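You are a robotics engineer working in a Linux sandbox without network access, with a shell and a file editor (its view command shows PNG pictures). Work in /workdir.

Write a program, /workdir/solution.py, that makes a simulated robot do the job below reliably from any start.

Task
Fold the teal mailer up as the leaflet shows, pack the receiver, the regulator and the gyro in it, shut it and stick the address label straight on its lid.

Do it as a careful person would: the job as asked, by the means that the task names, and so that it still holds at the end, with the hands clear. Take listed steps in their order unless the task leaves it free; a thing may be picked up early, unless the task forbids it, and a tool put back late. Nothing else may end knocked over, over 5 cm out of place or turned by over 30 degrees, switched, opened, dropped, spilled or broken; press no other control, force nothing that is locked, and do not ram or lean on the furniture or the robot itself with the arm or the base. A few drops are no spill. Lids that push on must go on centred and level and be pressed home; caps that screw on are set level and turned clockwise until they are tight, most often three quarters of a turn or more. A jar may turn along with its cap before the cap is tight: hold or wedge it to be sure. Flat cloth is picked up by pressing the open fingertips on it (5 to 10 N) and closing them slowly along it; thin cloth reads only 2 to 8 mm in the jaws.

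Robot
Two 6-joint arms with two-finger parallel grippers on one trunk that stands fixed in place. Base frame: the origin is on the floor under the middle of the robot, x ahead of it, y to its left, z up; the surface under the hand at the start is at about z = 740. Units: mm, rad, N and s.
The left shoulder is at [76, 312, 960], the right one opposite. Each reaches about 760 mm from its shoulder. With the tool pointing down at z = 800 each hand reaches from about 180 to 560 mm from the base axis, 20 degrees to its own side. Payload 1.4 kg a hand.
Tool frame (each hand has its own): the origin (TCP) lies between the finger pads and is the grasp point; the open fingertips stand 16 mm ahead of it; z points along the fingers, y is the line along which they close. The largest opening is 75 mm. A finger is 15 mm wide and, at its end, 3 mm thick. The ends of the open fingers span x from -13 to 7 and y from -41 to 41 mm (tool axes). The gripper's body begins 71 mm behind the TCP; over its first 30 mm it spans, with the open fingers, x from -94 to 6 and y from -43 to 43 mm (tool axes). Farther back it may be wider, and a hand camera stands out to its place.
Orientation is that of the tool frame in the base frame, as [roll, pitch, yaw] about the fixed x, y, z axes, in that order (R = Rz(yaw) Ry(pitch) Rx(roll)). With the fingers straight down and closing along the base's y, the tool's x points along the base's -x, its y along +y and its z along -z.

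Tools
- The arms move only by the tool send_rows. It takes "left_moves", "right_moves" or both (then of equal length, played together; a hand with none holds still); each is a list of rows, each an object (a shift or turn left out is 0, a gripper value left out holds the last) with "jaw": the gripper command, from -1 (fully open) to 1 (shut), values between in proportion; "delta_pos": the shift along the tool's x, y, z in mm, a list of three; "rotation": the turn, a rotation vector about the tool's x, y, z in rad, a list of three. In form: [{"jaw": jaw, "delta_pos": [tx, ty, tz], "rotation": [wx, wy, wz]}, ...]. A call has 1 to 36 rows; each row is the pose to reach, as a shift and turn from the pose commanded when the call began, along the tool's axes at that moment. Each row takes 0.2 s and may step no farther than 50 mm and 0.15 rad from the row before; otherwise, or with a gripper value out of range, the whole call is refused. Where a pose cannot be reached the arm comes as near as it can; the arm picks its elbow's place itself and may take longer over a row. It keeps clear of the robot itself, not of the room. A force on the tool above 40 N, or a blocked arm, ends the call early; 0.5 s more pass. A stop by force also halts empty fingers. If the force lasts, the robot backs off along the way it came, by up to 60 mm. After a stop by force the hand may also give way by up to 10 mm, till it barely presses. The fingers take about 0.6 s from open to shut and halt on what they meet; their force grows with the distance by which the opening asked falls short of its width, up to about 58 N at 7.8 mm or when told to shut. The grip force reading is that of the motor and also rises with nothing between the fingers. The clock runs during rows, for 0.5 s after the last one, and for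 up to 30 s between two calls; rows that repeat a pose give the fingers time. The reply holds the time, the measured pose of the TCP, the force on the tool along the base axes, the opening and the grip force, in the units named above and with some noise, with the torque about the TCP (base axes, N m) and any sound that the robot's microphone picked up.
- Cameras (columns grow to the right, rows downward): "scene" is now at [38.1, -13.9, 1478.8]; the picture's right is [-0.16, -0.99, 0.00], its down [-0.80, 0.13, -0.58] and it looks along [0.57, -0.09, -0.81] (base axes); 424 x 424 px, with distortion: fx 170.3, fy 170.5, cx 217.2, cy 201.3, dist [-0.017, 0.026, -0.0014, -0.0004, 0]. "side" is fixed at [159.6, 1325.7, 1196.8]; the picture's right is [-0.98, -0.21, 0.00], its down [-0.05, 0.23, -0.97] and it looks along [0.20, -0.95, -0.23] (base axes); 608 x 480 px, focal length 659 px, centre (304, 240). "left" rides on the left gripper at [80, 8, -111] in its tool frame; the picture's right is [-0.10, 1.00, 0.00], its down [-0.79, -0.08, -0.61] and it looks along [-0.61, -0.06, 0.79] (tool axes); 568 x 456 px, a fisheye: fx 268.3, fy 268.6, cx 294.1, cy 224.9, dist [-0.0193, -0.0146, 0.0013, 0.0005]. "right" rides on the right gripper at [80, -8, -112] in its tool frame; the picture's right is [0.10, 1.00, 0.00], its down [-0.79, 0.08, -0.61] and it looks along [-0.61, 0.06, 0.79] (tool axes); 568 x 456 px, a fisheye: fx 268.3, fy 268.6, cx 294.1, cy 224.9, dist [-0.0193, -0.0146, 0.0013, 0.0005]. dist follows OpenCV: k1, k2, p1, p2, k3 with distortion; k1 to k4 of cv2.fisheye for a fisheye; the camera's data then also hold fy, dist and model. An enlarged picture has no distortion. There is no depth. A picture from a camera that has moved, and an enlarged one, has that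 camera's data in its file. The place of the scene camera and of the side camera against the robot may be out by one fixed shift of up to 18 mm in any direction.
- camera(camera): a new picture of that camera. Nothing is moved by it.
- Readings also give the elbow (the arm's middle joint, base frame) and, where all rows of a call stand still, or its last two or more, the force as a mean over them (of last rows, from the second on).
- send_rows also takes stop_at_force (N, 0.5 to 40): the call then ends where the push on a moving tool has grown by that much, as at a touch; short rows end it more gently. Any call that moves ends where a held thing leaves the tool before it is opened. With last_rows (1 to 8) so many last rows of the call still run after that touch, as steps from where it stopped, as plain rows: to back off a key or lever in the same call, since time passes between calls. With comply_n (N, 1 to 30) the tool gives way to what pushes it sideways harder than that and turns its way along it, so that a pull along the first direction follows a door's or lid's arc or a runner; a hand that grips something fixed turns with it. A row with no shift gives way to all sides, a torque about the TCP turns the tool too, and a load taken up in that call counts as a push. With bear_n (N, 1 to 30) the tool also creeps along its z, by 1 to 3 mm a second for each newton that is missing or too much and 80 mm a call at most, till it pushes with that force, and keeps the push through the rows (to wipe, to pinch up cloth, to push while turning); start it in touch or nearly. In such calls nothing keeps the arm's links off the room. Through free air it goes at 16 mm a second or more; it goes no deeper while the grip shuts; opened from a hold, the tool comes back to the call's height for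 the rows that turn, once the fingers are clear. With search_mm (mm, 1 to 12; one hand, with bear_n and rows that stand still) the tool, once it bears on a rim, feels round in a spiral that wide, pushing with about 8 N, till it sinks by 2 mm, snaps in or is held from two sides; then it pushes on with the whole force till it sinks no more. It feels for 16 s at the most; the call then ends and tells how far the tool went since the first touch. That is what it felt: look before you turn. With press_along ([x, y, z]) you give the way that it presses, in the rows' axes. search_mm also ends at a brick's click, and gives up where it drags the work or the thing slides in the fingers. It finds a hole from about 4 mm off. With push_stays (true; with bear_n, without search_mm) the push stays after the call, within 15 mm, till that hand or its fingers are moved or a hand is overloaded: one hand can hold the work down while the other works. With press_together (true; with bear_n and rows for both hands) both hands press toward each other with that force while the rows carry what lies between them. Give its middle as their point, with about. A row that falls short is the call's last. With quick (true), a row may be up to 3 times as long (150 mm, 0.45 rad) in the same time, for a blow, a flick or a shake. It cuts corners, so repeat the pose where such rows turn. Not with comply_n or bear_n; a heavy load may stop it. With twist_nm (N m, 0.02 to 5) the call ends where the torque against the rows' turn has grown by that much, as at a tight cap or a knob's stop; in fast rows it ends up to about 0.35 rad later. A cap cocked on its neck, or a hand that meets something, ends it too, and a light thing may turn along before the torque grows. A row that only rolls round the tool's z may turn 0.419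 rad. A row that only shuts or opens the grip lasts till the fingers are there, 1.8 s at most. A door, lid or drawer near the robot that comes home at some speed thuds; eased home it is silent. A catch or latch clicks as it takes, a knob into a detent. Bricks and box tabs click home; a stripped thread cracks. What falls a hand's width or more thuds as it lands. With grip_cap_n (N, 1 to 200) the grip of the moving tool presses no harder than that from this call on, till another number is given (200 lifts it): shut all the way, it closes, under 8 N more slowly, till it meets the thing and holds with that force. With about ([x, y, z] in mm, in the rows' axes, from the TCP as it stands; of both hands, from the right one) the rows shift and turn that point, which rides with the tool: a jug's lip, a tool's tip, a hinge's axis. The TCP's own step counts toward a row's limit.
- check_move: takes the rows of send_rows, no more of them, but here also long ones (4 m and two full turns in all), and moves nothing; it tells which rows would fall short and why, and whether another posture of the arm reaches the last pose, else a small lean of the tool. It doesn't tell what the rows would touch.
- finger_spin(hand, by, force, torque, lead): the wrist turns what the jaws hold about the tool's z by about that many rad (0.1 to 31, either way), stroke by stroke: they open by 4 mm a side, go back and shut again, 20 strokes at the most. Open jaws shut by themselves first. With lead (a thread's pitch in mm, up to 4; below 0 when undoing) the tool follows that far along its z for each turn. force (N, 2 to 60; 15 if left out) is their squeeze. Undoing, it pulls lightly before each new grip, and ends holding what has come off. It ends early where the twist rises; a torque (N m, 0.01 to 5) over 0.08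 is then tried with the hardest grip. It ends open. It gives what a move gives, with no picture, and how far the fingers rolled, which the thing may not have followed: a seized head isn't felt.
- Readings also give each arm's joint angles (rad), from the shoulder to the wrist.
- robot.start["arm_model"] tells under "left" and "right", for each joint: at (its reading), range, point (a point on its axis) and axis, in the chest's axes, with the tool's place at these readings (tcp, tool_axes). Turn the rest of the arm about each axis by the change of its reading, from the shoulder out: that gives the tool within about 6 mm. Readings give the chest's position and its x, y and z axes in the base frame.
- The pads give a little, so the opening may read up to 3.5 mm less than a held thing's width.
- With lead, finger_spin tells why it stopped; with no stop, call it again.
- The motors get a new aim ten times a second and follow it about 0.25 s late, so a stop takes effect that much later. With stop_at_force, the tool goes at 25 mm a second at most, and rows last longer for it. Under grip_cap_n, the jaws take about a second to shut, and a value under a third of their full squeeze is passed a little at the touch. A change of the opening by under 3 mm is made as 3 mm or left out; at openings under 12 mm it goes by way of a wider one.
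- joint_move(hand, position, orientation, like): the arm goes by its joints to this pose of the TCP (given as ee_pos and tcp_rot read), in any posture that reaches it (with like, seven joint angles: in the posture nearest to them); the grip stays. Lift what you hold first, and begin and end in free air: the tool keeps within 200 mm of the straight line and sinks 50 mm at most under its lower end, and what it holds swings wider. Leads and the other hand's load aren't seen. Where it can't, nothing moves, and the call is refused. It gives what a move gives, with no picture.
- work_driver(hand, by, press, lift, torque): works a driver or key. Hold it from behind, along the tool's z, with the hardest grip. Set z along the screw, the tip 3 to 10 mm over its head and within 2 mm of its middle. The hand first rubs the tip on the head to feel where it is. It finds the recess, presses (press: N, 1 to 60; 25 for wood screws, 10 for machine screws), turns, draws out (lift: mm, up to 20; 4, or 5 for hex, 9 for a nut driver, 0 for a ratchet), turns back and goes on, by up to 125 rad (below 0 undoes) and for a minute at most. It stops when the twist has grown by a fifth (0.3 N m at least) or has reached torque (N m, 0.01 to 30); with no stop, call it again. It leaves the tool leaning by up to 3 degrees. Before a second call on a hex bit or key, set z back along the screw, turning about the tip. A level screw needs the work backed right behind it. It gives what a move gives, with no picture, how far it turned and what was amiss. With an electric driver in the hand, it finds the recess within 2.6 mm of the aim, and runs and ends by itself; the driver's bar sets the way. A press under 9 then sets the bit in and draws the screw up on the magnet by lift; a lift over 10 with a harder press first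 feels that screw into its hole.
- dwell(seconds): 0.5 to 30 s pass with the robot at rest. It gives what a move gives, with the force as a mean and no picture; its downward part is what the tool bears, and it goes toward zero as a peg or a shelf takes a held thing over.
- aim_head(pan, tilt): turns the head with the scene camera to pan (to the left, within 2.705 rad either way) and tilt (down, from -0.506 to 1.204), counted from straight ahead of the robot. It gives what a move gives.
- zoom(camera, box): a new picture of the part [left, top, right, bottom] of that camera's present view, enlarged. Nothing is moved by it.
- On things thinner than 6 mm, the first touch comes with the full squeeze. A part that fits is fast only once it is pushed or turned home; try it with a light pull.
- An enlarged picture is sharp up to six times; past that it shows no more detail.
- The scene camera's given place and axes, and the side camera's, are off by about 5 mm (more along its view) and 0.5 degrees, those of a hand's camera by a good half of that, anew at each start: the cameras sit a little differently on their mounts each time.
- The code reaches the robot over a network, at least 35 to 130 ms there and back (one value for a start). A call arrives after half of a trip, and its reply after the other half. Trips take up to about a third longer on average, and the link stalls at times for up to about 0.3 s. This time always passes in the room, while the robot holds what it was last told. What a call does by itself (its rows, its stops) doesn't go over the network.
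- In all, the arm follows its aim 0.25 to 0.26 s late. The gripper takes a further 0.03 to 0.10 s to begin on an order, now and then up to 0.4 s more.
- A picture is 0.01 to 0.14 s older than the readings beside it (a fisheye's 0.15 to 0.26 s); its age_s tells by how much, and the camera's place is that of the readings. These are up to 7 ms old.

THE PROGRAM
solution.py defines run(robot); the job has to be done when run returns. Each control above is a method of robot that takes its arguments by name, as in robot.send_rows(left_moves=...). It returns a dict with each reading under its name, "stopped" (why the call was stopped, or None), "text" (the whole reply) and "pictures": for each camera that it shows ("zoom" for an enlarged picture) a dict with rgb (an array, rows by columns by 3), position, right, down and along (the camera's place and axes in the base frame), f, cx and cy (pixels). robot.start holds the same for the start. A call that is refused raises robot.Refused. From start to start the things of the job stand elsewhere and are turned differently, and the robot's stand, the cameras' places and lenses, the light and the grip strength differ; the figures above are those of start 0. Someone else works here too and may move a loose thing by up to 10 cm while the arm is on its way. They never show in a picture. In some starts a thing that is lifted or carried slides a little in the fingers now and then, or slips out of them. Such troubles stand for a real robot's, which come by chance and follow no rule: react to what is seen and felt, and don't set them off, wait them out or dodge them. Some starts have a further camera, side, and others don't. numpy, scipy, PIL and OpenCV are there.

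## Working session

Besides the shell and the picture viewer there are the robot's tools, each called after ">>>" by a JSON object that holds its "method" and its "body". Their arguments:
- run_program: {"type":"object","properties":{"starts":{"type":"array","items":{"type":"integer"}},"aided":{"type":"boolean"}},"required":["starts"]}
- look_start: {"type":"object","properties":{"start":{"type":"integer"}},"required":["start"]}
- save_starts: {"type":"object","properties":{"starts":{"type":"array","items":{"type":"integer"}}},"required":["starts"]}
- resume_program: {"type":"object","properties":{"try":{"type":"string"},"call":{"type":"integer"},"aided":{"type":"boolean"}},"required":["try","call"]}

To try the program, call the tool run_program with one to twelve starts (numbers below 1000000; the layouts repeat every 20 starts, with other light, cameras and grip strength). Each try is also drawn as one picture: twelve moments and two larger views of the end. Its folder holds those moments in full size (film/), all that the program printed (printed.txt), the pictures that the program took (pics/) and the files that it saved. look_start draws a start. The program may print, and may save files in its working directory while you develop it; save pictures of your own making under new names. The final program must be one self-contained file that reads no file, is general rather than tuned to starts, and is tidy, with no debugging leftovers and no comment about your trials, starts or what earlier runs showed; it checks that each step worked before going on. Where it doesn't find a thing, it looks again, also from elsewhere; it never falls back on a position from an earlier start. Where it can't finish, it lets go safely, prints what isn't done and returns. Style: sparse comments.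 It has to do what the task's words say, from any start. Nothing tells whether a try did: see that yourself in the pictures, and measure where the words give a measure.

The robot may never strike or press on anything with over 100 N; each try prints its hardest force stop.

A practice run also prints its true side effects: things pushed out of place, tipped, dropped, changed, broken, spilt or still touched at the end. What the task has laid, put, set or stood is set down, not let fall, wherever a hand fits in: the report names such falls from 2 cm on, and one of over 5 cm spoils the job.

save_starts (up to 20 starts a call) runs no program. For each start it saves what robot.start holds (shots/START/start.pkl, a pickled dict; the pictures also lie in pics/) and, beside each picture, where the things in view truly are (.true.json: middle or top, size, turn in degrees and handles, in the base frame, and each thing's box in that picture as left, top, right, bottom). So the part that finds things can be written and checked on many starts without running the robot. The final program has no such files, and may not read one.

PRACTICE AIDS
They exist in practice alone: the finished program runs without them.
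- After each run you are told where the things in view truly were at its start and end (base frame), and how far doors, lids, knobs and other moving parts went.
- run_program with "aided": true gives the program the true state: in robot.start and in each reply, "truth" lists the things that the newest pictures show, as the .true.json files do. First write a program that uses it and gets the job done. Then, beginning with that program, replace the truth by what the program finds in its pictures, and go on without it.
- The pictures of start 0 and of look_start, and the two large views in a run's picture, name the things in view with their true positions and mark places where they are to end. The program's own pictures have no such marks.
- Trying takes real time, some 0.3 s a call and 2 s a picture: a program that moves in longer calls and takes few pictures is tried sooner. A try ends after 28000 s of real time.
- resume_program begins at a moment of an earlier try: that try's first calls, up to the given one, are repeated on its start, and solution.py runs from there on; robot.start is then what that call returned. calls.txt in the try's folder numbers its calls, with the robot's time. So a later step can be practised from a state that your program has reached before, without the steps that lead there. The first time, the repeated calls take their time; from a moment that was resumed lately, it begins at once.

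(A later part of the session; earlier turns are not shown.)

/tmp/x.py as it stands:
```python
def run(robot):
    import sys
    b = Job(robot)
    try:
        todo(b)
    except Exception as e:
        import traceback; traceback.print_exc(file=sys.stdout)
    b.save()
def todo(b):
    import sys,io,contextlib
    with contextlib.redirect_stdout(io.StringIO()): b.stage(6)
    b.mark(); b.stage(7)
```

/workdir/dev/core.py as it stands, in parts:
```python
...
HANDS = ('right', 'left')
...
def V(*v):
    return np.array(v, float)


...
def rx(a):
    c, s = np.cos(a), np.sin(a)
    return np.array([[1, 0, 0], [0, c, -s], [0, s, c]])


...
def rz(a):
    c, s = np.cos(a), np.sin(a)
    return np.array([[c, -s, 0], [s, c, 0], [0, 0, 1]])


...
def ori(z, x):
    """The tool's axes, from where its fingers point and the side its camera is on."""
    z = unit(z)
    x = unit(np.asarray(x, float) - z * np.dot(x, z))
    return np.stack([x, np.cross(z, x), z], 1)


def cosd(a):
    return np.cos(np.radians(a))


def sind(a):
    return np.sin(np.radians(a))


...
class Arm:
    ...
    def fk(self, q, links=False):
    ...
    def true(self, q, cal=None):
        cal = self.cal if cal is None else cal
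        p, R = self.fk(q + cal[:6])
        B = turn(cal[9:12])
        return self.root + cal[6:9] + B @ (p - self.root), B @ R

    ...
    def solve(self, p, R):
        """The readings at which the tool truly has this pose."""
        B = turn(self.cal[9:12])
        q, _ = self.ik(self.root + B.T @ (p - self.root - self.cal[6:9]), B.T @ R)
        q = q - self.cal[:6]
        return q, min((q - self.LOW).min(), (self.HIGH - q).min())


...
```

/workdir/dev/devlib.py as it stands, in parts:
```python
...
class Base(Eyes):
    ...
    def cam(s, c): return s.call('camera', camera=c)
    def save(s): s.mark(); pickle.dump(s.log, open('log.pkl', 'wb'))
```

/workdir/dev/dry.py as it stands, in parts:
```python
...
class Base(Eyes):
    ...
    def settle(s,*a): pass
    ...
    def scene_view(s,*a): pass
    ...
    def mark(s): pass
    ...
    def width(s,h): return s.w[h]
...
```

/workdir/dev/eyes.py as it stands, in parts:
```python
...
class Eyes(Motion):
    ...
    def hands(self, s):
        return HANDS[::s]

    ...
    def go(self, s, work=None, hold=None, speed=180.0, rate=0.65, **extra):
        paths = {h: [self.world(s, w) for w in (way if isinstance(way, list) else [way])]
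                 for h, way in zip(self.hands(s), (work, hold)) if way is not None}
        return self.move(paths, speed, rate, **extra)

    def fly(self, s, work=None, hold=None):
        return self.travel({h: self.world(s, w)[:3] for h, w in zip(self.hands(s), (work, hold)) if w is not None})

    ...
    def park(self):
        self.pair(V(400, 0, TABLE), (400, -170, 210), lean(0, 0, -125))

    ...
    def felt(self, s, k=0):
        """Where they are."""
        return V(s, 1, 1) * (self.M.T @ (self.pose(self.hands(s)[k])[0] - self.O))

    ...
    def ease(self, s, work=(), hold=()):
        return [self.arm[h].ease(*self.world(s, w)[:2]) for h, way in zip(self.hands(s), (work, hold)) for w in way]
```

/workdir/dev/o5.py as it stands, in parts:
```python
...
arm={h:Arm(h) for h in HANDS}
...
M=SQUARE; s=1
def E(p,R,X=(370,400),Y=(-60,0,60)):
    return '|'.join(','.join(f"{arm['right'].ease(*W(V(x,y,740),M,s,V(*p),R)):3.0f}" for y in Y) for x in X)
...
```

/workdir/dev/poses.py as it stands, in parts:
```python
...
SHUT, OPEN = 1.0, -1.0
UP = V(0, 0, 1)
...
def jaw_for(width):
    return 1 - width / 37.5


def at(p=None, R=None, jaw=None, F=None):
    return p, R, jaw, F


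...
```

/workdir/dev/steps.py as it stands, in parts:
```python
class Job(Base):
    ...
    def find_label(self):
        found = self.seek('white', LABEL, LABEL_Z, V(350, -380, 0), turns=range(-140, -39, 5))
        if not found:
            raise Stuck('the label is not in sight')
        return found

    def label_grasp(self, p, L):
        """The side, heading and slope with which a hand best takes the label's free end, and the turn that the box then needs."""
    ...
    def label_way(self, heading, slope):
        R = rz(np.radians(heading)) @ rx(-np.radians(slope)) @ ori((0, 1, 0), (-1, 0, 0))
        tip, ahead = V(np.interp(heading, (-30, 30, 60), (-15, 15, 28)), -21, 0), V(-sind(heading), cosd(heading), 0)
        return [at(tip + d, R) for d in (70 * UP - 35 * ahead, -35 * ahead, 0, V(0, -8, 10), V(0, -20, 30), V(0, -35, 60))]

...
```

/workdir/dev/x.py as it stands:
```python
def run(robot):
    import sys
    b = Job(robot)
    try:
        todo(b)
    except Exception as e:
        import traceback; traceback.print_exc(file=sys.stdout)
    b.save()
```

```bash
cd /workdir; ./o 95
```

```text
  spot white [ 327.2 -465.7  816.4] -94.1 0.92 104 0.93
label ((0.0), 1, 30, 35, 0)
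  spot white [ 324.5 -469.   817.1] -94.2 0.82 95 0.88
[301] label  r 13,-20,7 d 2,-1,-7 F 1,0,0 box -461,24,-75 2
[306] over  r 20,-15,109 d -1,1,3 F -1,0,1 l -148,28,144 d -2,2,6 F -1,-2,-1 box 0,1,1 0 L=91 T=88
   label [ 11.   -0.6 112. ] 2.0 51 [825.0, 881.0]
[308] laid  r 21,-25,71 d -2,3,3 F 1,1,3 l -148,28,144 d -2,2,6 F -1,-2,0 box 0,1,1 0 L=91 T=88
   label [ 12.4 -12.6  82. ] 2.0 53 [802.0, 844.0]
[315] stuck  r 229,-40,171 d 1,0,-1 F 1,-1,-1 l -19,16,74 d 1,6,11 F 0,0,-2 box 3,0,1 1 L=91 T=88
   label [221.9 -48.1 146. ] 115.0 77 [838.0, 935.0]
[320] dabbed  r 229,-38,172 d 1,-2,-2 F 0,0,-1 l -149,-2,146 d -1,2,4 F -1,2,-1 box 7,-2,1 0 L=91
   label [219.5 -40.4 147. ] 116.0 78 [839.0, 937.0]
[322] end  r 398,-135,211 d 0,-2,-1 F 0,0,0 l -398,-170,215 d -3,1,-5 F -1,2,1 box 7,-2,1 0
   label [ 384.2 -141.7  187. ] 57.0 87 [888.0, 968.0]
MARK 322
```

```bash
cd /workdir; ls runs/095_start4/pics | head -30; cat mont; ./p 75 60 | cut -c1-170 | tail -22
```

```text
346_zoom.json
346_zoom.png
348_zoom.json
348_zoom.png
352_right.json
352_right.png
360_zoom.json
360_zoom.png
362_zoom.json
362_zoom.png
369_zoom.json
369_zoom.png
375_zoom.json
375_zoom.png
377_zoom.json
377_zoom.png
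#!/usr/bin/env python3
import sys,glob
from PIL import Image, ImageDraw
# mont run cols size n1 n2 ...   (numbers of pics, or all)
run=sorted(glob.glob(f'/workdir/runs/{int(sys.argv[1]):03d}_*'))[0] if sys.argv[1].isdigit() else sys.argv[1]
cols=int(sys.argv[2]); W=int(sys.argv[3]); fs=[]
for a in sys.argv[4:] or ['all']:
    if a=='all': fs+=[f for f in sorted(glob.glob(run+'/pics/*.png')) if '/000_' not in f]
    elif '-' in a and a.replace('-','').isdigit():
        lo,hi=map(int,a.split('-'))
        for n in range(lo,hi+1): fs+=sorted(glob.glob(run+f'/pics/{n:03d}_*.png'))
    elif a.isdigit(): fs+=sorted(glob.glob(run+f'/pics/{int(a):03d}_*.png'))
    else: fs+=sorted(glob.glob(run+'/'+a))
ims=[Image.open(f).convert('RGB') for f in fs]
ims=[m.resize((W,int(m.size[1]*W/m.size[0])),Image.LANCZOS) for m in ims]
H=max(m.size[1] for m in ims); rows=(len(ims)+cols-1)//cols
o=Image.new('RGB',(W*min(cols,len(ims)),H*rows))
for i,(m,f) in enumerate(zip(ims,fs)):
    ImageDraw.Draw(m).text((3,3),f.split('/')[-1][:-4],fill=(255,0,0)); o.paste(m,((i%cols)*W,(i//cols)*H))
o.save('/workdir/pics/a.png'); print(o.size,len(ims))
[230] over  r 26,-14,110 d -1,1,1 F 1,0,1 l -89,30,141 d -1,0,-1 F 1,2,1 box 0,0,1 0 L=92 Rt=82 T=88 F=89 Ri=98 B=91
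   label [ 7.3  5.6 91. ] 1.0 42 [805.0, 857.0]
[233] laid  r 25,-23,74 d 0,0,0 F 0,0,1 l -89,30,141 d -1,0,-1 F 0,1,0 box 0,0,1 0 L=92 T=88 F=89 Rt=82 Ri=98 B=91
   label [ 6.2  3.7 72. ] -3.0 3 [804.0, 819.0]
MARK 235
[238] pinned  r 25,-23,73 d 0,1,1 F -1,2,1 l -11,22,66 d -1,0,-1 F -1,1,10 box 1,0,1 0 L=92 B=91 T=88 F=89 Rt=82 Ri=98
   label [ 6.1  2.7 72. ] -3.0 1 [804.0, 819.0]
MARK 238
[240] open  r 25,-22,77 d 0,0,0 F 0,0,-1 w12 l -11,22,66 d -1,0,-1 F 0,1,9 box 1,0,1 0 L=91 B=91 T=88 F=89 Rt=82 Ri=97
   label [ 6.1  2.7 70. ] -3.0 1 [804.0, 817.0]
[243] [  6. -12.   0.]  r 30,-33,82 d 1,-1,-5 F 0,0,-1 w12 l -11,22,66 d -1,0,-1 F 1,1,10 box 1,0,1 0 L=91 B=91 F=89 T=88 Rt=82 Ri=97
   label [ 6.1  2.7 70. ] -3.0 1 [804.0, 816.0]
[246] [  6. -12.   3.]  r 37,-46,81 d 0,0,-1 F 0,1,-1 w12 l -11,21,66 d -1,1,-1 F 0,0,10 box 1,0,1 0 L=91 B=91 F=89 T=88 Rt=82 Ri=97
   label [ 6.1  2.7 66. ] -3.0 1 [804.0, 807.0]
[249] [ 10. -20.  20.]  r 46,-65,104 d 1,-1,-4 F 0,1,-1 w12 l -11,21,66 d -1,1,-1 F 0,0,11 box 1,0,1 0 L=91 B=91 T=88 F=89 Rt=82
   label [ 6.1  2.7 65. ] -3.0 1 [804.0, 807.0]
MARK 250
```

```bash
cd /workdir; ./mont 95 3 440 348 352 360 362 369 377
```

```text
(1320, 880) 6
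```

View /workdir/pics/a.png

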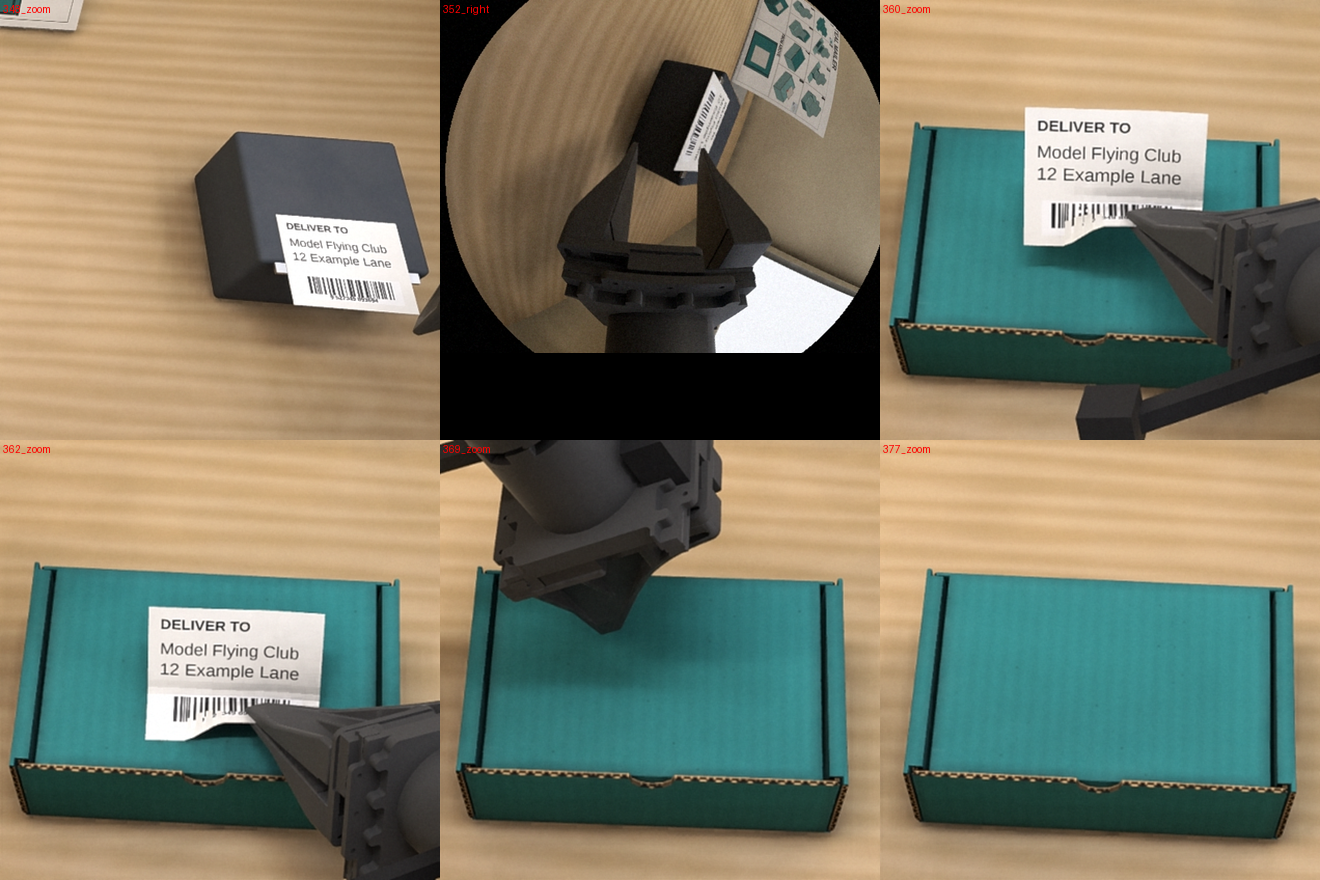

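```bash
cd /workdir; ./p 74 80 | cut -c1-150 | tail -32; for s in 0 4 15; do ./f 83 $s 8 8 | grep -E "label|over|laid" | cut -c1-150; done; ls dev/*.py | tr '\n' ' '
```

```text
start [{'name': 'address label', 'centre': [358.0, -368.0, 815.0], 'size': [85.0, 70.0, 0.0], 'yaw': -70.0, 'tilt': 0, 'foot_top_z': [815.0, 816.0]}]
[213] pre  r 31,-51,-5 d 2,0,5 F 0,0,0 w44 box -362,165,-74 -17 B=91 L=92 T=88 F=89
[215] in  r 15,-20,0 d 0,-1,0 F 2,0,-1 w44 box -362,165,-74 -17 B=91 L=92 T=88 F=89
MARK 216
[217] shut  r 15,-22,9 d 0,1,-9 F 3,-5,3 box -362,165,-74 -17 B=91 L=92 T=88 F=89
shut [{'name': 'address label', 'centre': [358.0, -365.0, 825.0], 'size': [85.0, 70.0, 0.0], 'yaw': -70.0, 'tilt': 0, 'foot_top_z': [815.0, 835.0]}, {
MARK 218
[219] (0, -8, 10)  r 16,-24,15 d -1,-5,-5 F -1,3,-1 box -362,165,-74 -17 B=91 L=92 T=88 F=89
(0, -8, 10) [{'name': 'address label', 'centre': [358.0, -365.0, 828.0], 'size': [85.0, 70.0, 0.0], 'yaw': -69.0, 'tilt': 11, 'foot_top_z': [815.0, 84
[221] (0, -20, 30)  r 17,-39,32 d -2,-2,-2 F 1,0,-1 box -362,165,-74 -17 B=91 L=92 T=88 F=89
(0, -20, 30) [{'name': 'address label', 'centre': [344.0, -373.0, 836.0], 'size': [85.0, 70.0, 0.0], 'yaw': -70.0, 'tilt': 23, 'foot_top_z': [815.0, 8
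[223] (0, -35, 60)  r 17,-53,61 d -2,-3,-1 F 0,1,-2 box -362,165,-74 -17 B=91 L=92 T=88 F=89
(0, -35, 60) [{'name': 'address label', 'centre': [327.0, -384.0, 852.0], 'size': [85.0, 70.0, 0.0], 'yaw': -64.0, 'tilt': 44, 'foot_top_z': [817.0, 8
over [{'name': 'address label', 'centre': [375.0, 17.0, 868.0], 'size': [85.0, 70.0, 0.0], 'yaw': -67.0, 'tilt': 42, 'foot_top_z': [834.0, 902.0]}]
MARK 227
label ((0.0), 1, 30, 35, 0)
[292] label  r 13,-18,9 d 2,-3,-9 F 1,-1,4 box -395,-161,-74 20
[297] over  r 19,-15,113 d 0,1,-1 F 1,1,2 l -149,31,148 d -1,-1,2 F 0,-1,1 box -33,-10,1 -3 L=59 T=46
   label [ 37.6   9.  117. ] 3.0 27 [846.0, 869.0]
[299] laid  r 18,-20,84 d 1,-2,-10 F 1,2,3 l -149,31,148 d -1,-1,2 F -1,-1,0 box -33,-10,1 -3 L=76 T=46 F=91
   label [36.8  4.9 92. ] 3.0 32 [819.0, 846.0]
   label [48.3 14.5 91. ] 26.0 32 [804.0, 860.0]
   label [48.3 17.3 93. ] 26.0 35 [804.0, 864.0]
label ((0.0), 1, 30, 35, 0)
[295] label  r 12,-19,10 d 3,-2,-10 F 1,-2,0 box -458,-63,-75 2
[300] over  r 18,-16,107 d 1,2,5 F 1,1,2 l -149,32,151 d -1,-2,-1 F -1,-1,0 box 0,1,1 -1 L=64 T=46 F=91 B=91
   label [  6.3  -5.7 120. ] 7.0 53 [840.0, 881.0]
[302] laid  r 17,-18,84 d 0,0,0 F 0,1,2 l -149,32,151 d -1,-2,-1 F 0,-1,0 box 0,1,1 -1 L=78 T=46 F=91 B=91
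   label [ 5.3 -4.7 98. ] 6.0 53 [818.0, 859.0]
   label [40.6 16.6 86. ] 17.0 26 [807.0, 847.0]
   label [41.5 14.6 84. ] 18.0 25 [806.0, 844.0]
label ((1.0), -1, 60, 35, 0)
[298] label  l 22,-22,16 d 6,1,-16 F 2,-1,3 box -354,-66,-74 -1 L=25 B=91 T=55
[303] over  l 24,-13,127 d 0,2,2 F -1,-2,0 r -142,30,154 d -8,0,-4 F -1,-2,0 box -18,-159,1 -10 L=25 B=91 T=55
   label [-12.4 168.4 102. ] 7.0 44 [807.0, 878.0]
[305] laid  l 27,-30,78 d 4,8,-4 F 0,-1,3 r -142,30,154 d -8,0,-4 F 0,-2,0 box -19,-150,1 -14 B=91 L=40
   label [-17.6 140.9  55. ] 10.0 43 [762.0, 830.0]
   label [-218.9   86.   141. ] -44.0 82 [838.0, 927.0]
   label [-218.2   87.2  143. ] -42.0 82 [840.0, 929.0]
dev/a1.py dev/a2.py dev/a3.py dev/a4.py dev/a5.py dev/a6.py dev/a7.py dev/a8.py dev/a9.py dev/box.py dev/c1.py dev/cal.py dev/core.py dev/d1.py dev/d2.py dev/d3.py dev/d4.py dev/d5.py dev/devlib.py dev/dry.py dev/e.py dev/e1.py dev/e2.py dev/e3.py dev/e4.py dev/e5.py dev/e6.py dev/eyes.py dev/geo.py dev/lag.py dev/lay.py dev/lg.py dev/lib0.py dev/mkcal.py dev/o1.py dev/o2.py dev/o3.py dev/o4.py dev/o5.py dev/o6.py dev/o7.py dev/opt.py dev/ortho.py dev/pl.py dev/pl1.py dev/pl2.py dev/pl3.py dev/pl4.py dev/pl5.py dev/pnp.py dev/poses.py dev/rec.py dev/sight.py dev/steps.py dev/steps_082.py dev/steps_084.py dev/steps_087.py dev/steps_090.py dev/steps_094.py dev/steps_old.py dev/t1.py dev/t10.py dev/t11.py dev/t12.py dev/t13.py dev/t14.py dev/t15.py dev/t16.py dev/t17.py dev/t18.py dev/t19.py dev/t2.py dev/t20.py dev/t21.py dev/t22.py dev/t23.py dev/t3.py dev/t4.py dev/t5.py dev/t6.py dev/t7.py dev/t8.py dev/t9.py dev/v1.py dev/v2.py dev/v3.py dev/x.py dev/x1.py 
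```

```bash
cd /workdir; cat > dev/x1.py <<'E'
def show(self,s,tag,pic=True):
    c=self.scene_view(self.O+V(0,0,20), 75); t=self.T['address label']
    if pic: self.cam('left')
    print(tag,'tip',self.felt(s),'F',self.M.T@V(*self.reply['right_force']),'w',self.width('right'),'label',self.M.T@(V(*t['centre'])-self.O),t['yaw'],t['tilt'],V(*t['foot_top_z'])-815)
def todo(self):
    import sys
    sys.stdout=open('out.txt','w',buffering=1)
    self.park()
    p, L = self.find_label()
    s, heading, slope, spin = self.label_grasp(p, L)
    way, h = self.label_way(heading, slope), self.hands(s)[0]
    self.O, self.M = p, L
    self.fly(s, at(*way[0][:2], jaw_for(44)), at((-330,40,70),ori((1,0,-.8),(0,0,1)),OPEN))
    self.go(s, way[1]); self.settle(h); self.go(s, at())
    self.mark()
    self.go(s, way[2], speed=40); show(self,s,'in')
    self.go(s, [at(jaw=SHUT), at(), at()]); show(self,s,'shut')
    for d in ((0,-4,5),(0,-8,10),(0,-14,20),(0,-20,30),(0,-27,45),(0,-35,60)):
        self.go(s, at(way[2][0]+V(*d)), speed=25); show(self,s,d)
E
./mk "dev/x.py dev/x1.py" 94 293 4
```

```text
(no output)
```

>>> {"method": "resume_program", "body": {"try": "094_start4", "call": 293, "aided": true}}

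```text
start 4: the program ran to its end; ended at 703 s after 29 calls; force stops 0; side effects: ml label is still touched; picture: runs/096_start4/film.png
truly, at the start (base frame, mm): teal mailer middle [258.0, -112.0, 741.0], turned -104.0 degrees; receiver middle [343.0, 270.0, 752.0], turned -10.0 degrees; teal mailer inside top [262.0, -113.0, 743.0], turned -104.0 degrees; regulator middle [335.0, 195.0, 753.0], turned -3.0 degrees; gyro middle [351.0, 345.0, 752.0], turned -1.0 degrees; address label middle [328.0, -466.0, 815.0], turned -94.0 degrees; teal mailer back wall middle [343.0, -134.0, 741.0], turned to -0.0 degrees (shut 90.0, open 0.0); teal mailer left inner wall middle [306.0, 76.0, 741.0], turned to 0.0 degrees (shut 90.0, open 0.0); teal mailer left wall top middle [297.0, 43.0, 741.0], turned to 0.0 degrees (shut 90.0, open 0.0); teal mailer left back ear middle [370.0, -22.0, 741.0], turned to 0.0 degrees (shut 90.0, open 0.0); teal mailer left outer wall middle [289.0, 9.0, 741.0], turned to -0.0 degrees (shut 90.0, open 0.0); teal mailer lid middle [427.0, -155.0, 741.0], turned to -0.0 degrees (shut 90.0, open 0.0); teal mailer right back ear middle [314.0, -245.0, 741.0], turned to 0.0 degrees (shut 90.0, open 0.0); spares tray middle [343.0, 270.0, 746.0], turned -7.0 degrees; teal mailer front wall middle [173.0, -91.0, 741.0], turned to 0.0 degrees (shut 90.0, open 0.0); teal mailer right outer wall middle [227.0, -234.0, 741.0], turned to -0.0 degrees (shut 90.0, open 0.0)
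truly, at the end (base frame, mm): teal mailer middle [384.0, -8.0, 741.0], turned -92.0 degrees; address label middle [286.0, -457.0, 877.0], turned -85.0 degrees; teal mailer right wall top middle [381.0, -98.0, 804.0], turned to 91.9 degrees (shut 90.0, open 0.0); teal mailer right lid wing middle [382.0, -87.0, 779.0], turned to 98.1 degrees (shut 90.0, open 0.0); teal mailer right outer wall middle [381.0, -102.0, 773.0], turned to 89.6 degrees (shut 90.0, open 0.0); teal mailer right inner wall middle [381.0, -94.0, 773.0], turned to 87.5 degrees (shut 90.0, open 0.0); teal mailer lid middle [385.0, -8.0, 802.0], turned to 91.2 degrees (shut 90.0, open 0.0); label feeder middle [375.0, -470.0, 777.0], turned -94.0 degrees; teal mailer tuck flap middle [331.0, -6.0, 772.0], turned to 88.4 degrees (shut 90.0, open 0.0); teal mailer front wall middle [328.0, -6.0, 773.0], turned to 89.2 degrees (shut 90.0, open 0.0); teal mailer back wall middle [440.0, -10.0, 773.0], turned to 91.2 degrees (shut 90.0, open 0.0); teal mailer left lid wing middle [388.0, 71.0, 779.0], turned to 97.6 degrees (shut 90.0, open 0.0); teal mailer left wall top middle [388.0, 82.0, 804.0], turned to 92.8 degrees (shut 90.0, open 0.0); teal mailer left inner wall middle [388.0, 78.0, 773.0], turned to 86.6 degrees (shut 90.0, open 0.0); teal mailer left front ear middle [356.0, 83.0, 772.0], turned to 89.9 degrees (shut 90.0, open 0.0); teal mailer left outer wall middle [388.0, 85.0, 773.0], turned to 89.6 degrees (shut 90.0, open 0.0)
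truly, parts that move: teal mailer back wall turns from 90 (shut) to 0 (open) degrees: -0 at the start, -0 to 91.2 on the way, 91.2 at the end; teal mailer left inner wall turns from 90 (shut) to 0 (open) degrees: 0 at the start, 0 to 86.6 on the way, 86.6 at the end; teal mailer left wall top turns from 90 (shut) to 0 (open) degrees: 0 at the start, 0 to 92.8 on the way, 92.8 at the end; teal mailer left back ear turns from 90 (shut) to 0 (open) degrees: 0 at the start, 0 to 0 on the way, 0 at the end; teal mailer left outer wall turns from 90 (shut) to 0 (open) degrees: -0 at the start, -0 to 89.6 on the way, 89.6 at the end; teal mailer lid turns from 90 (shut) to 0 (open) degrees: -0 at the start, -0 to 91.2 on the way, 91.2 at the end; teal mailer right back ear turns from 90 (shut) to 0 (open) degrees: 0 at the start, 0 to 0 on the way, 0 at the end; teal mailer front wall turns from 90 (shut) to 0 (open) degrees: 0 at the start, 0 to 89.2 on the way, 89.2 at the end
```

```bash
cd /workdir; ./o 96; ls runs/096_start4/pics | grep png | tr '\n' ' '
```

```text
  spot white [ 327.3 -465.6  816.5] -94.1 0.92 104 0.93
label ((0.0), 1, 30, 35, 0)
MARK 298
in tip [ 15.  -19.5   1.2] F [ 1.7 -0.1 -1.3] w 44.0 label [ 0.3  0.8 -1.5] -94.0 0 [0. 1.]
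shut tip [ 15.  -18.6  10.8] F [ 0.6 -4.   1. ] w 0.4 label [-6.1 -7.7 10.5] -87.0 58 [-26.  51.]
(0, -4, 5) tip [ 14.8 -22.1   9.2] F [-0.6  0.3 -0.3] w 0.4 label [-8.  -9.8  8.5] -86.0 57 [-29.  49.]
(0, -8, 10) tip [ 13.8 -26.1  13.6] F [ 0.5  0.8 -1.1] w 0.4 label [ -8.7 -13.9  12.5] -85.0 57 [-25.  53.]
(0, -14, 20) tip [ 12.2 -33.5  22.7] F [-0.2  0.5 -0.9] w 0.4 label [ -9.2 -21.   21.5] -85.0 56 [-15.  61.]
(0, -20, 30) tip [ 16.1 -38.3  32.4] F [ 0.3  0.  -2.5] w 0.4 label [ -5.8 -25.7  30.5] -85.0 56 [-6. 71.]
(0, -27, 45) tip [ 15.9 -46.1  46.5] F [-0.1  0.5 -1.1] w 0.4 label [ -6.2 -33.8  44.5] -85.0 56 [ 8. 85.]
(0, -35, 60) tip [ 16.1 -54.4  62.1] F [-0.1  0.8 -0.8] w 0.4 label [ -5.7 -41.8  60.5] -85.0 56 [ 23. 100.]
MARK 322
347_zoom.png 349_zoom.png 354_zoom.png 355_left.png 357_zoom.png 358_left.png 360_zoom.png 361_left.png 363_zoom.png 364_left.png 366_zoom.png 367_left.png 369_zoom.png 370_left.png 372_zoom.png 373_left.png 375_zoom.png 376_left.png 
```

```bash
cd /workdir; python3 - <<'E'
from PIL import Image
fs=['354_zoom','357_zoom','375_zoom','355_left','358_left','376_left']
o=Image.new('RGB',(1320,880))
for i,f in enumerate(fs):
    m=Image.open(f'runs/096_start4/pics/{f}.png').convert('RGB')
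    if 'left' in f: m=m.crop((200,130,400,330))
    o.paste(m.resize((440,440),Image.LANCZOS),((i%3)*440,(i//3)*440))
o.save('pics/a.png')
E
```

```text
(no output)
```

View /workdir/pics/a.png

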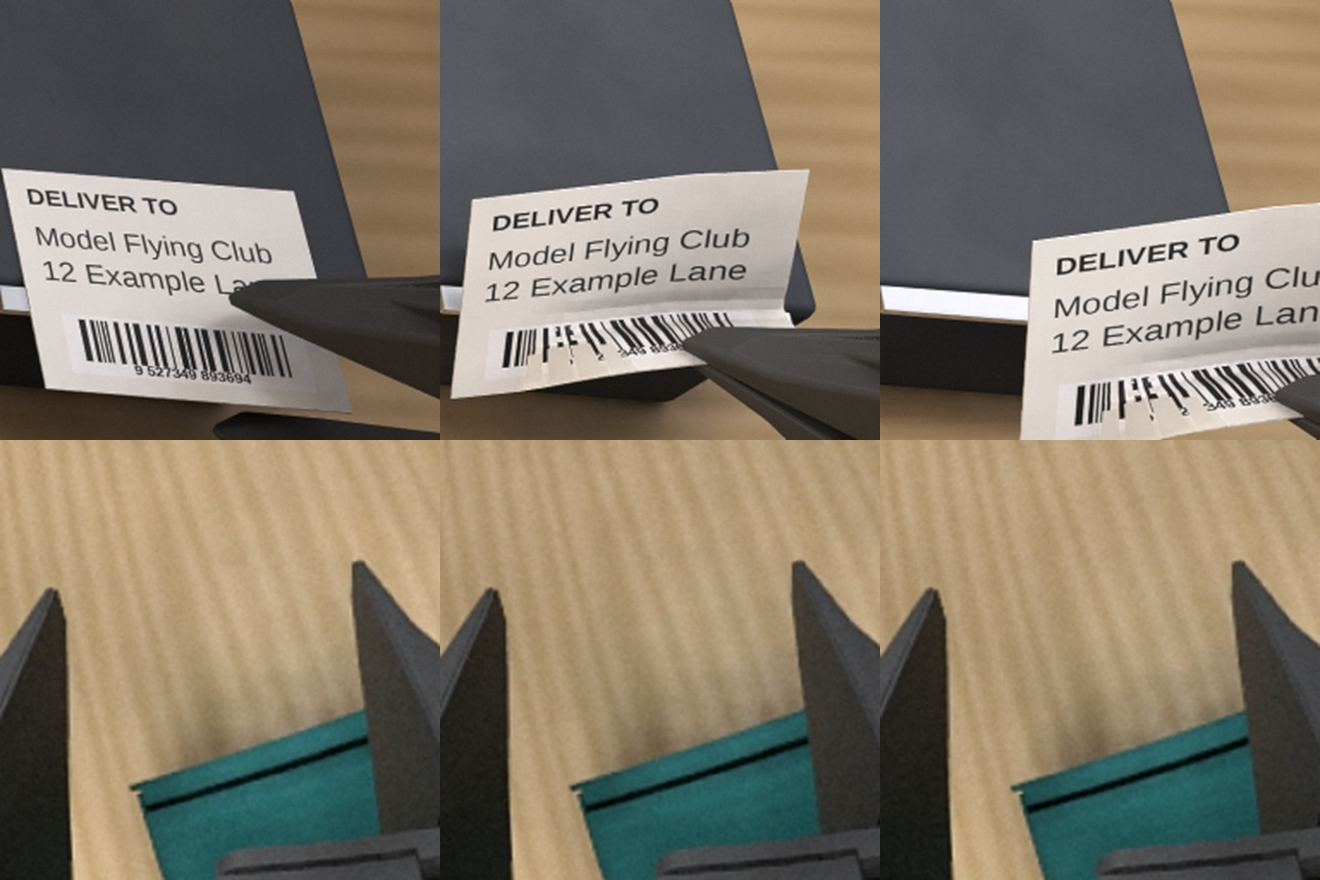

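```bash
cd /workdir; cat > dev/a10.py <<'E'
import pickle,glob,sys,numpy as np
from scipy.spatial.transform import Rotation as Ro
np.set_printoptions(precision=2,suppress=True)
for run,yaw in (('074',-70),('096',-94)):
    L=pickle.load(open(glob.glob(f'runs/{run}_start*/log.pkl')[0],'rb'))
    for i,(n,k,r) in enumerate(L):
        if n=='send_rows' and r['right_gripper_width']<2 and i>3:
            R=Ro.from_euler('z',-yaw,degrees=True).as_matrix()@Ro.from_euler('xyz',r['right_tcp_rot']).as_matrix()
            print(run,i,'z',R[:,2],'y',R[:,1],[x.get('jaw') for x in k.get('right_moves',[])],{a:b for a,b in k.items() if 'moves' not in a}); break
E
python3 dev/a10.py; grep -n "label" dev/dry.py dev/o*.py | head; cat dev/o5.py | head -30
```

```text
074 10 z [-0.37  0.75 -0.54] y [-0.28  0.47  0.84] [1.0, None, None] {}
096 8 z [-0.4   0.7  -0.59] y [-0.25  0.53  0.81] [1.0, None, None] {}
dev/dry.py:22:    T=truth(n); P=np.array([T[k]['centre'] for k in ('receiver','regulator','gyro')]); d=np.linalg.svd(P[:,:2]-P[:,:2].mean(0))[2][0]; l=T['address label']; L=rz(np.radians(l['yaw']))
dev/dry.py:23:    B={'tray':(V(*P.mean(0)[:2],746),rz(np.arctan2(d[1],d[0])),V(125,70,6)),'feeder':(V(*l['centre'][:2],777.5)+L@V(0,48,0),L,V(60,59,37.5)),'label':(V(*l['centre']),L,V(42,35,1)),
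dev/dry.py:79:                Q=np.vstack(list(P.values())); R+=[(h[0]+' obst '+k,apart(v,B),n) for k,B in s.B.items() if apart(Q[::20],B)<70 for n,v in P.items() if not(n=='finger' and (k=='label' or k=='tray' and s.picking))]
dev/dry.py:131:    n={'green':'receiver','blue':'regulator','yellow':'gyro','white':'address label'}[colour]; t=s.truth[n]
dev/dry.py:155:after('fold_tuck',lambda s,sd:{'tuck':52}); after('flatten_tuck',lambda s,sd:{'tuck':92,'lid':0}); after('shut_lid',lambda s,sd:{'tuck':90,'lid':90,'back':90}); after('label_grasp',lambda *a:{})
import sys; sys.path.insert(0,'/workdir/dev')
exec(open('/workdir/dev/geo.py').read())
exec(open('/workdir/dev/sight.py').read()+open('/workdir/dev/poses.py').read()+open('/workdir/dev/eyes.py').read())
np.set_printoptions(precision=0,suppress=True,linewidth=200)
arm={h:Arm(h) for h in HANDS}
def W(O,M,s,p,R):
    M=M*V(s,1,1); return O+M@p, M@R*V(1,s,1)
M=SQUARE; s=1
def E(p,R,X=(370,400),Y=(-60,0,60)):
    return '|'.join(','.join(f"{arm['right'].ease(*W(V(x,y,740),M,s,V(*p),R)):3.0f}" for y in Y) for x in X)
if __name__=='__main__':
  print('fork')
  for l,tilts in ((0,(-30,-20,-10,0)),(25,(-30,-20,-10)),(50,(-25,-15,-5)),(70,(10,25,35))):
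   for tilt in tilts:
    o=[]
    for ln in (0.6,0.8,1.1,1.6):
        R=rx(np.radians(tilt))@lean(-ln,0,0); sp=R[:,1]*np.sign(R[1,1])
        p=folded('lid',(-10,TUCK-22,0),{'back':90,'lid':l})-sp*(35 if l<60 else 17)
        o.append(E(p,R))
    print(f'{l:3d}{tilt:4d}','   '.join(o))
  print('seat')
  for x in (0.7,1,1.3):
    for y in (0,0.3,0.6):
        R=rx(np.arctan(y))@lean(-x,0,-90)
        print(x,y,E((92,10,62),R),np.degrees(arm['right'].solve(*W(V(385,0,740),M,1,V(92,10,62)-R@TIP,R))[0]))
```

```bash
cd /workdir; cat > dev/o8.py <<'E'
exec(open('/workdir/dev/o5.py').read().split("if __name__")[0])
import json,glob
def truth(n):
    T={}
    for f in glob.glob(f'/workdir/shots/{n}/pics/*.true.json'):
        d=json.load(open(f)); d=d if isinstance(d,list) else d.get('things',d.get('truth'))
        for t in d: T[t['name']]=t
    return T
def way(h,a):
    B=rx(-np.radians(a)); R=B@rz(np.radians(h))@ori((0,1,0),(-1,0,0))
    tip=V(np.interp(h,(-30,30,60),(-15,15,28)),-10,0)+B@V(0,-12,0); ahead=V(-sind(h),cosd(h),0)
    return [(tip+d,R) for d in (-35*ahead-6*UP,0,V(0,-35,60))]
for n in range(20):
    l=truth(n)['address label']; p=V(*l['centre']); L=rz(np.radians(l['yaw'])); o=[]
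    for s in (1,-1):
        A=arm[HANDS[::s][0]]; M=L*V(s,1,1); res=[]
        for a in range(20,66,5):
            best=[]
            for h in range(-30,61,5):
                e=min(A.ease(p+M@t,M@R*V(1,s,1)) for t,R in way(h,a))
                q,_=A.solve(p,M@way(h,a)[1][1]*V(1,s,1)); beyond=p[1]-min(k[1] for k in A.fk(q,True)[4:6])
                if e>=14 and beyond<165: best.append(h)
            if best: res.append(f'{a}:{best[0]}..{best[-1]}')
        o.append(' '.join(res[:5]))
    print(n,p[:2],l['yaw'],' R',o[0],' L',o[1])
print('lay')
for h in range(-15,61,15):
    print(h,[E((20,-25,74),way(h,a)[1][1],X=(385,),Y=(-30,0,60)) for a in (30,40,50,60)])
E
sed -n 10,20p dev/dry.py | cut -c1-200; python3 dev/o8.py
```

```text
class W(tuple): pass
_S={}
def cloud(A):
    k=tuple(sorted((n,round(float(v))) for n,v in A.items()))
    if k not in _S:
        if 'flat' not in _S: _S['flat']=sheet({},5)
        F=_fold(A); P={n:v@F[n][0].T+F[n][1] for n,v in _S['flat'].items()}
        Q=np.vstack(list(P.values()))
        if 'tip' in A: c=V(0,-FRONT,0); Q=np.vstack([v if n.startswith('front') else (v-c)@rx(np.radians(A['tip'])).T+c for n,v in P.items()])
        _S[k]=(cKDTree(Q),np.concatenate([[n]*len(v) for n,v in P.items()]))
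    return _S[k]
0 [ 354. -434.] -109.0  R 30:20..55 35:20..55 40:20..55 45:15..55 50:10..55  L 
1 [ 278. -338.] -98.0  R   L 
2 [ 249. -356.] -93.0  R   L 
3 [ 272. -309.] -116.0  R   L 
4 [ 328. -466.] -94.0  R 25:30..35 30:10..35 35:0..35 40:0..35 45:0..35  L 
5 [ 391. -485.] -70.0  R 20:-20..15 25:-25..15 30:-25..15 35:-25..20 40:-25..20  L 
6 [ 318. -404.] -58.0  R 30:10..15 35:-5..15 40:-10..15 45:-10..20 50:-15..20  L 
7 [ 251. -363.] -91.0  R 65:10..10  L 
8 [ 327. -410.] -106.0  R 30:35..50 35:35..50 40:35..50 45:20..50 50:15..50  L 
9 [ 433. -299.] -89.0  R 20:30..40 25:25..45 30:20..55 35:20..55 40:15..55  L 
10 [ 371. -451.] -122.0  R 25:35..35 30:35..55 35:30..60 40:25..60 45:25..60  L 
11 [ 359. -356.] -70.0  R 25:30..30 30:10..30 35:0..30 40:0..30 45:-5..35  L 
12 [ 442. -373.] -59.0  R 20:-15..20 25:-20..25 30:-20..25 35:-20..25 40:-20..25  L 
13 [ 341. -354.] -115.0  R 30:55..55 35:50..60 40:50..60 45:50..60 50:45..60  L 20:40..60
14 [ 410. -433.] -81.0  R 20:-5..30 25:-5..35 30:-5..35 35:-10..35 40:-10..35  L 
15 [ 252. -333.] -98.0  R   L 
16 [ 306. -448.] -115.0  R 30:35..50 35:35..55 40:35..55 45:35..55 50:35..55  L 
17 [ 351. -458.] -88.0  R 20:30..30 25:25..30 30:5..35 35:0..35 40:-5..35  L 
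18 [ 358. -368.] -70.0  R 25:30..30 30:10..30 35:0..30 40:-5..30 45:-5..30  L 
19 [ 305. -338.] -80.0  R 30:30..35 35:25..35 40:25..35 45:20..35 50:15..35  L 
lay
-15 [' -9,-13,-21', '-11,-15,-22', '-11,-15,-22', '-10,-14,-20']
0 ['  6,  3, -2', '  3, -0, -7', '  2, -2, -9', '  1, -3, -9']
15 [' 13, 12,  7', ' 12,  9,  3', ' 11,  7,  0', ' 10,  6, -1']
30 ['  7,  9, 13', ' 18, 15,  9', ' 17, 13,  6', ' 16, 12,  4']
45 ['  9,  8, 11', ' 23, 18, 12', ' 22, 17,  9', ' 21, 16,  7']
60 [' 14, 11, 10', ' 26, 20, 12', ' 25, 18,  9', ' 25, 17,  6']
```

```bash
cd /workdir; cat > dev/x1.py <<'E'
def show(self,s,tag):
    c=self.scene_view(self.O+V(0,0,20), 85); t=self.T['address label']
    print(tag,'tip',self.felt(s),'F',self.M.T@V(*self.reply['right_force']),'w',self.width('right'),'label',self.M.T@(V(*t['centre'])-self.O),t['yaw'],t['tilt'],V(*t['foot_top_z'])-815)
def todo(self):
    import sys
    sys.stdout=open('out.txt','w',buffering=1)
    s=1; h,a=30,35
    B=rx(-np.radians(a)); R=B@rz(np.radians(h))@ori((0,1,0),(-1,0,0))
    tip=V(15,-10,0)+B@V(0,-13,0); ahead=V(-sind(h),cosd(h),0)
    self.go(s, at(tip-35*ahead-6*UP,R,jaw_for(36))); self.settle('right'); self.go(s, at())
    self.go(s, at(tip), speed=40); show(self,s,'in')
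    for w in (20,12):
        self.go(s, [at(jaw=jaw_for(w)), at()]); show(self,s,w)
    self.go(s, [at(jaw=SHUT), at(), at()], grip_cap_n=6); show(self,s,'shut')
    for d in ((0,-4,5),(0,-8,10),(0,-20,30),(0,-35,60)):
        self.go(s, at(tip+V(*d)), speed=25); show(self,s,d)
E
./mk "dev/x.py dev/x1.py" 96 298 4
```

```text
(no output)
```

>>> {"method": "resume_program", "body": {"try": "096_start4", "call": 298, "aided": true}}

```text
start 4: the program ran to its end; ended at 705 s after 18 calls; force stops 0; side effects: ml label is still touched; picture: runs/097_start4/film.png
truly, at the start (base frame, mm): teal mailer middle [258.0, -112.0, 741.0], turned -104.0 degrees; receiver middle [343.0, 270.0, 752.0], turned -10.0 degrees; teal mailer inside top [262.0, -113.0, 743.0], turned -104.0 degrees; regulator middle [335.0, 195.0, 753.0], turned -3.0 degrees; gyro middle [351.0, 345.0, 752.0], turned -1.0 degrees; address label middle [328.0, -466.0, 815.0], turned -94.0 degrees; teal mailer back wall middle [343.0, -134.0, 741.0], turned to -0.0 degrees (shut 90.0, open 0.0); teal mailer left inner wall middle [306.0, 76.0, 741.0], turned to 0.0 degrees (shut 90.0, open 0.0); teal mailer left wall top middle [297.0, 43.0, 741.0], turned to 0.0 degrees (shut 90.0, open 0.0); teal mailer left back ear middle [370.0, -22.0, 741.0], turned to 0.0 degrees (shut 90.0, open 0.0); teal mailer left outer wall middle [289.0, 9.0, 741.0], turned to -0.0 degrees (shut 90.0, open 0.0); teal mailer lid middle [427.0, -155.0, 741.0], turned to -0.0 degrees (shut 90.0, open 0.0); teal mailer right back ear middle [314.0, -245.0, 741.0], turned to 0.0 degrees (shut 90.0, open 0.0); spares tray middle [343.0, 270.0, 746.0], turned -7.0 degrees; teal mailer front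 wall middle [173.0, -91.0, 741.0], turned to 0.0 degrees (shut 90.0, open 0.0); teal mailer right outer wall middle [227.0, -234.0, 741.0], turned to -0.0 degrees (shut 90.0, open 0.0)
truly, at the end (base frame, mm): address label middle [295.0, -468.0, 874.0], turned -94.0 degrees; teal mailer right wall top middle [381.0, -98.0, 804.0], turned to 91.9 degrees (shut 90.0, open 0.0); teal mailer right lid wing middle [382.0, -87.0, 779.0], turned to 98.1 degrees (shut 90.0, open 0.0); teal mailer right outer wall middle [381.0, -102.0, 773.0], turned to 89.6 degrees (shut 90.0, open 0.0); teal mailer right inner wall middle [381.0, -94.0, 773.0], turned to 87.5 degrees (shut 90.0, open 0.0); teal mailer lid middle [385.0, -8.0, 802.0], turned to 91.2 degrees (shut 90.0, open 0.0); label feeder middle [357.0, -472.0, 777.0], turned -94.0 degrees; teal mailer front wall middle [328.0, -6.0, 773.0], turned to 89.2 degrees (shut 90.0, open 0.0); teal mailer back wall middle [440.0, -10.0, 773.0], turned to 91.2 degrees (shut 90.0, open 0.0); teal mailer left lid wing middle [388.0, 71.0, 779.0], turned to 97.6 degrees (shut 90.0, open 0.0); teal mailer left wall top middle [388.0, 82.0, 804.0], turned to 92.8 degrees (shut 90.0, open 0.0); teal mailer left inner wall middle [388.0, 78.0, 773.0], turned to 86.6 degrees (shut 90.0, open 0.0); teal mailer left outer wall middle [388.0, 85.0, 773.0], turned to 89.6 degrees (shut 90.0, open 0.0); mailer leaflet middle [691.0, -135.0, 873.0], turned -93.0 degrees; spares tray middle [346.0, 267.0, 746.0], turned -7.0 degrees
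truly, parts that move: teal mailer back wall turns from 90 (shut) to 0 (open) degrees: -0 at the start, -0 to 91.2 on the way, 91.2 at the end; teal mailer left inner wall turns from 90 (shut) to 0 (open) degrees: 0 at the start, 0 to 86.6 on the way, 86.6 at the end; teal mailer left wall top turns from 90 (shut) to 0 (open) degrees: 0 at the start, 0 to 92.8 on the way, 92.8 at the end; teal mailer left back ear turns from 90 (shut) to 0 (open) degrees: 0 at the start, 0 to 0 on the way, 0 at the end; teal mailer left outer wall turns from 90 (shut) to 0 (open) degrees: -0 at the start, -0 to 89.6 on the way, 89.6 at the end; teal mailer lid turns from 90 (shut) to 0 (open) degrees: -0 at the start, -0 to 91.2 on the way, 91.2 at the end; teal mailer right back ear turns from 90 (shut) to 0 (open) degrees: 0 at the start, 0 to 0 on the way, 0 at the end; teal mailer front wall turns from 90 (shut) to 0 (open) degrees: 0 at the start, 0 to 89.2 on the way, 89.2 at the end
```

```bash
cd /workdir; ./o 97; ./mont 97 4 330
```

```text
in tip [ 14.5 -21.1   7.9] F [ 1.6 -0.4 -1.6] w 36.3 label [ 0.3  0.8 -1.5] -94.0 0 [0. 1.]
20 tip [ 13.5 -21.1   7.2] F [ 1.6  0.  -1.1] w 20.4 label [0.3 0.8 0.5] -94.0 0 [0. 4.]
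12 tip [ 13.3 -21.    7.4] F [ 0.4  0.3 -0.4] w 12.2 label [0.3 0.8 2.5] -94.0 0 [0. 8.]
shut tip [ 12.9 -21.1   8. ] F [-0.3  0.2 -0.8] w 1.1 label [0.2 1.8 5.5] -94.0 0 [ 0. 14.]
(0, -4, 5) tip [ 12.8 -24.8  10.2] F [-1.   1.4 -0.4] w 0.4 label [0.2 2.8 5.5] -94.0 0 [ 0. 14.]
(0, -8, 10) tip [ 13.2 -25.2  10.5] F [-0.7  6.1 -2.5] w 0.4 label [0.2 1.8 5.5] -94.0 0 [ 0. 14.]
(0, -20, 30) tip [ 16.6 -42.6  12.3] F [ -0.2   6.8 -12.2] w 0.4 label [  4.5 -16.    6.5] -94.0 0 [ 0. 16.]
(0, -35, 60) tip [ 16.  -57.5  65.4] F [-0.4  0.2 -1.1] w 0.4 label [  4.7 -32.   57.5] -94.0 21 [46. 72.]
MARK 316
(1320, 660) 8
```

View /workdir/pics/a.png

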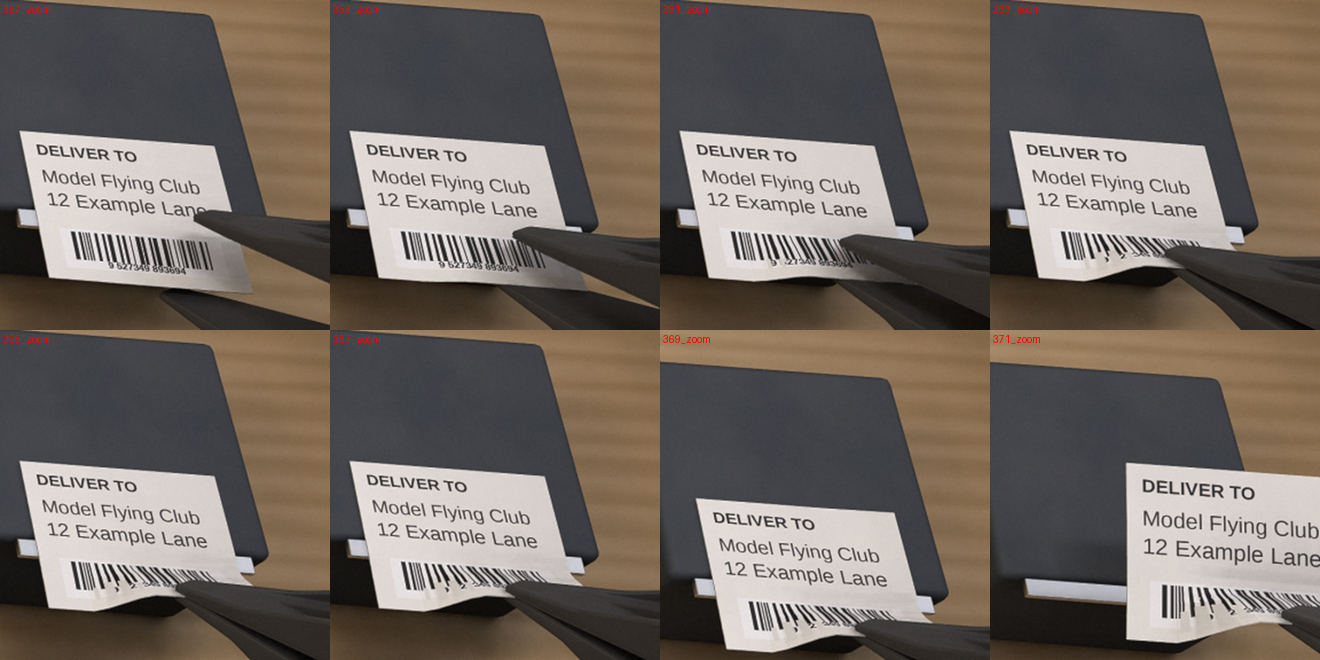

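```bash
cd /workdir; cat > dev/x1.py <<'E'
def show(self,s,tag):
    c=self.scene_view(self.O+V(0,0,20), 85); t=self.T['address label']
    print(tag,'tip',self.felt(s),'F',self.M.T@V(*self.reply['right_force']),'w',self.width('right'),'label',self.M.T@(V(*t['centre'])-self.O),t['yaw'],t['tilt'],V(*t['foot_top_z'])-815)
def todo(self):
    import sys
    sys.stdout=open('out.txt','w',buffering=1)
    s=1; h,a=30,35
    R=rz(np.radians(h))@rx(-np.radians(a))@ori((0,1,0),(-1,0,0))
    tip=V(31,-22,10); ahead=V(-sind(h),cosd(h),0)
    self.go(s, at(tip-35*ahead-6*UP,R,jaw_for(40))); self.settle('right'); self.go(s, at())
    self.go(s, at(tip), speed=40); show(self,s,'in')
    self.go(s, [at(jaw=jaw_for(14)), at(),at()]); show(self,s,14)
    self.go(s, [at(jaw=SHUT), at(), at()], grip_cap_n=20); show(self,s,'shut')
    for d in ((-1,0,7),(-3,-1,14),(-6,-2,24),(-10,-4,38),(-10,-15,60)):
        self.go(s, at(tip+V(*d)), speed=25); show(self,s,d)
E
./mk "dev/x.py dev/x1.py" 96 298 4
```

```text
(no output)
```

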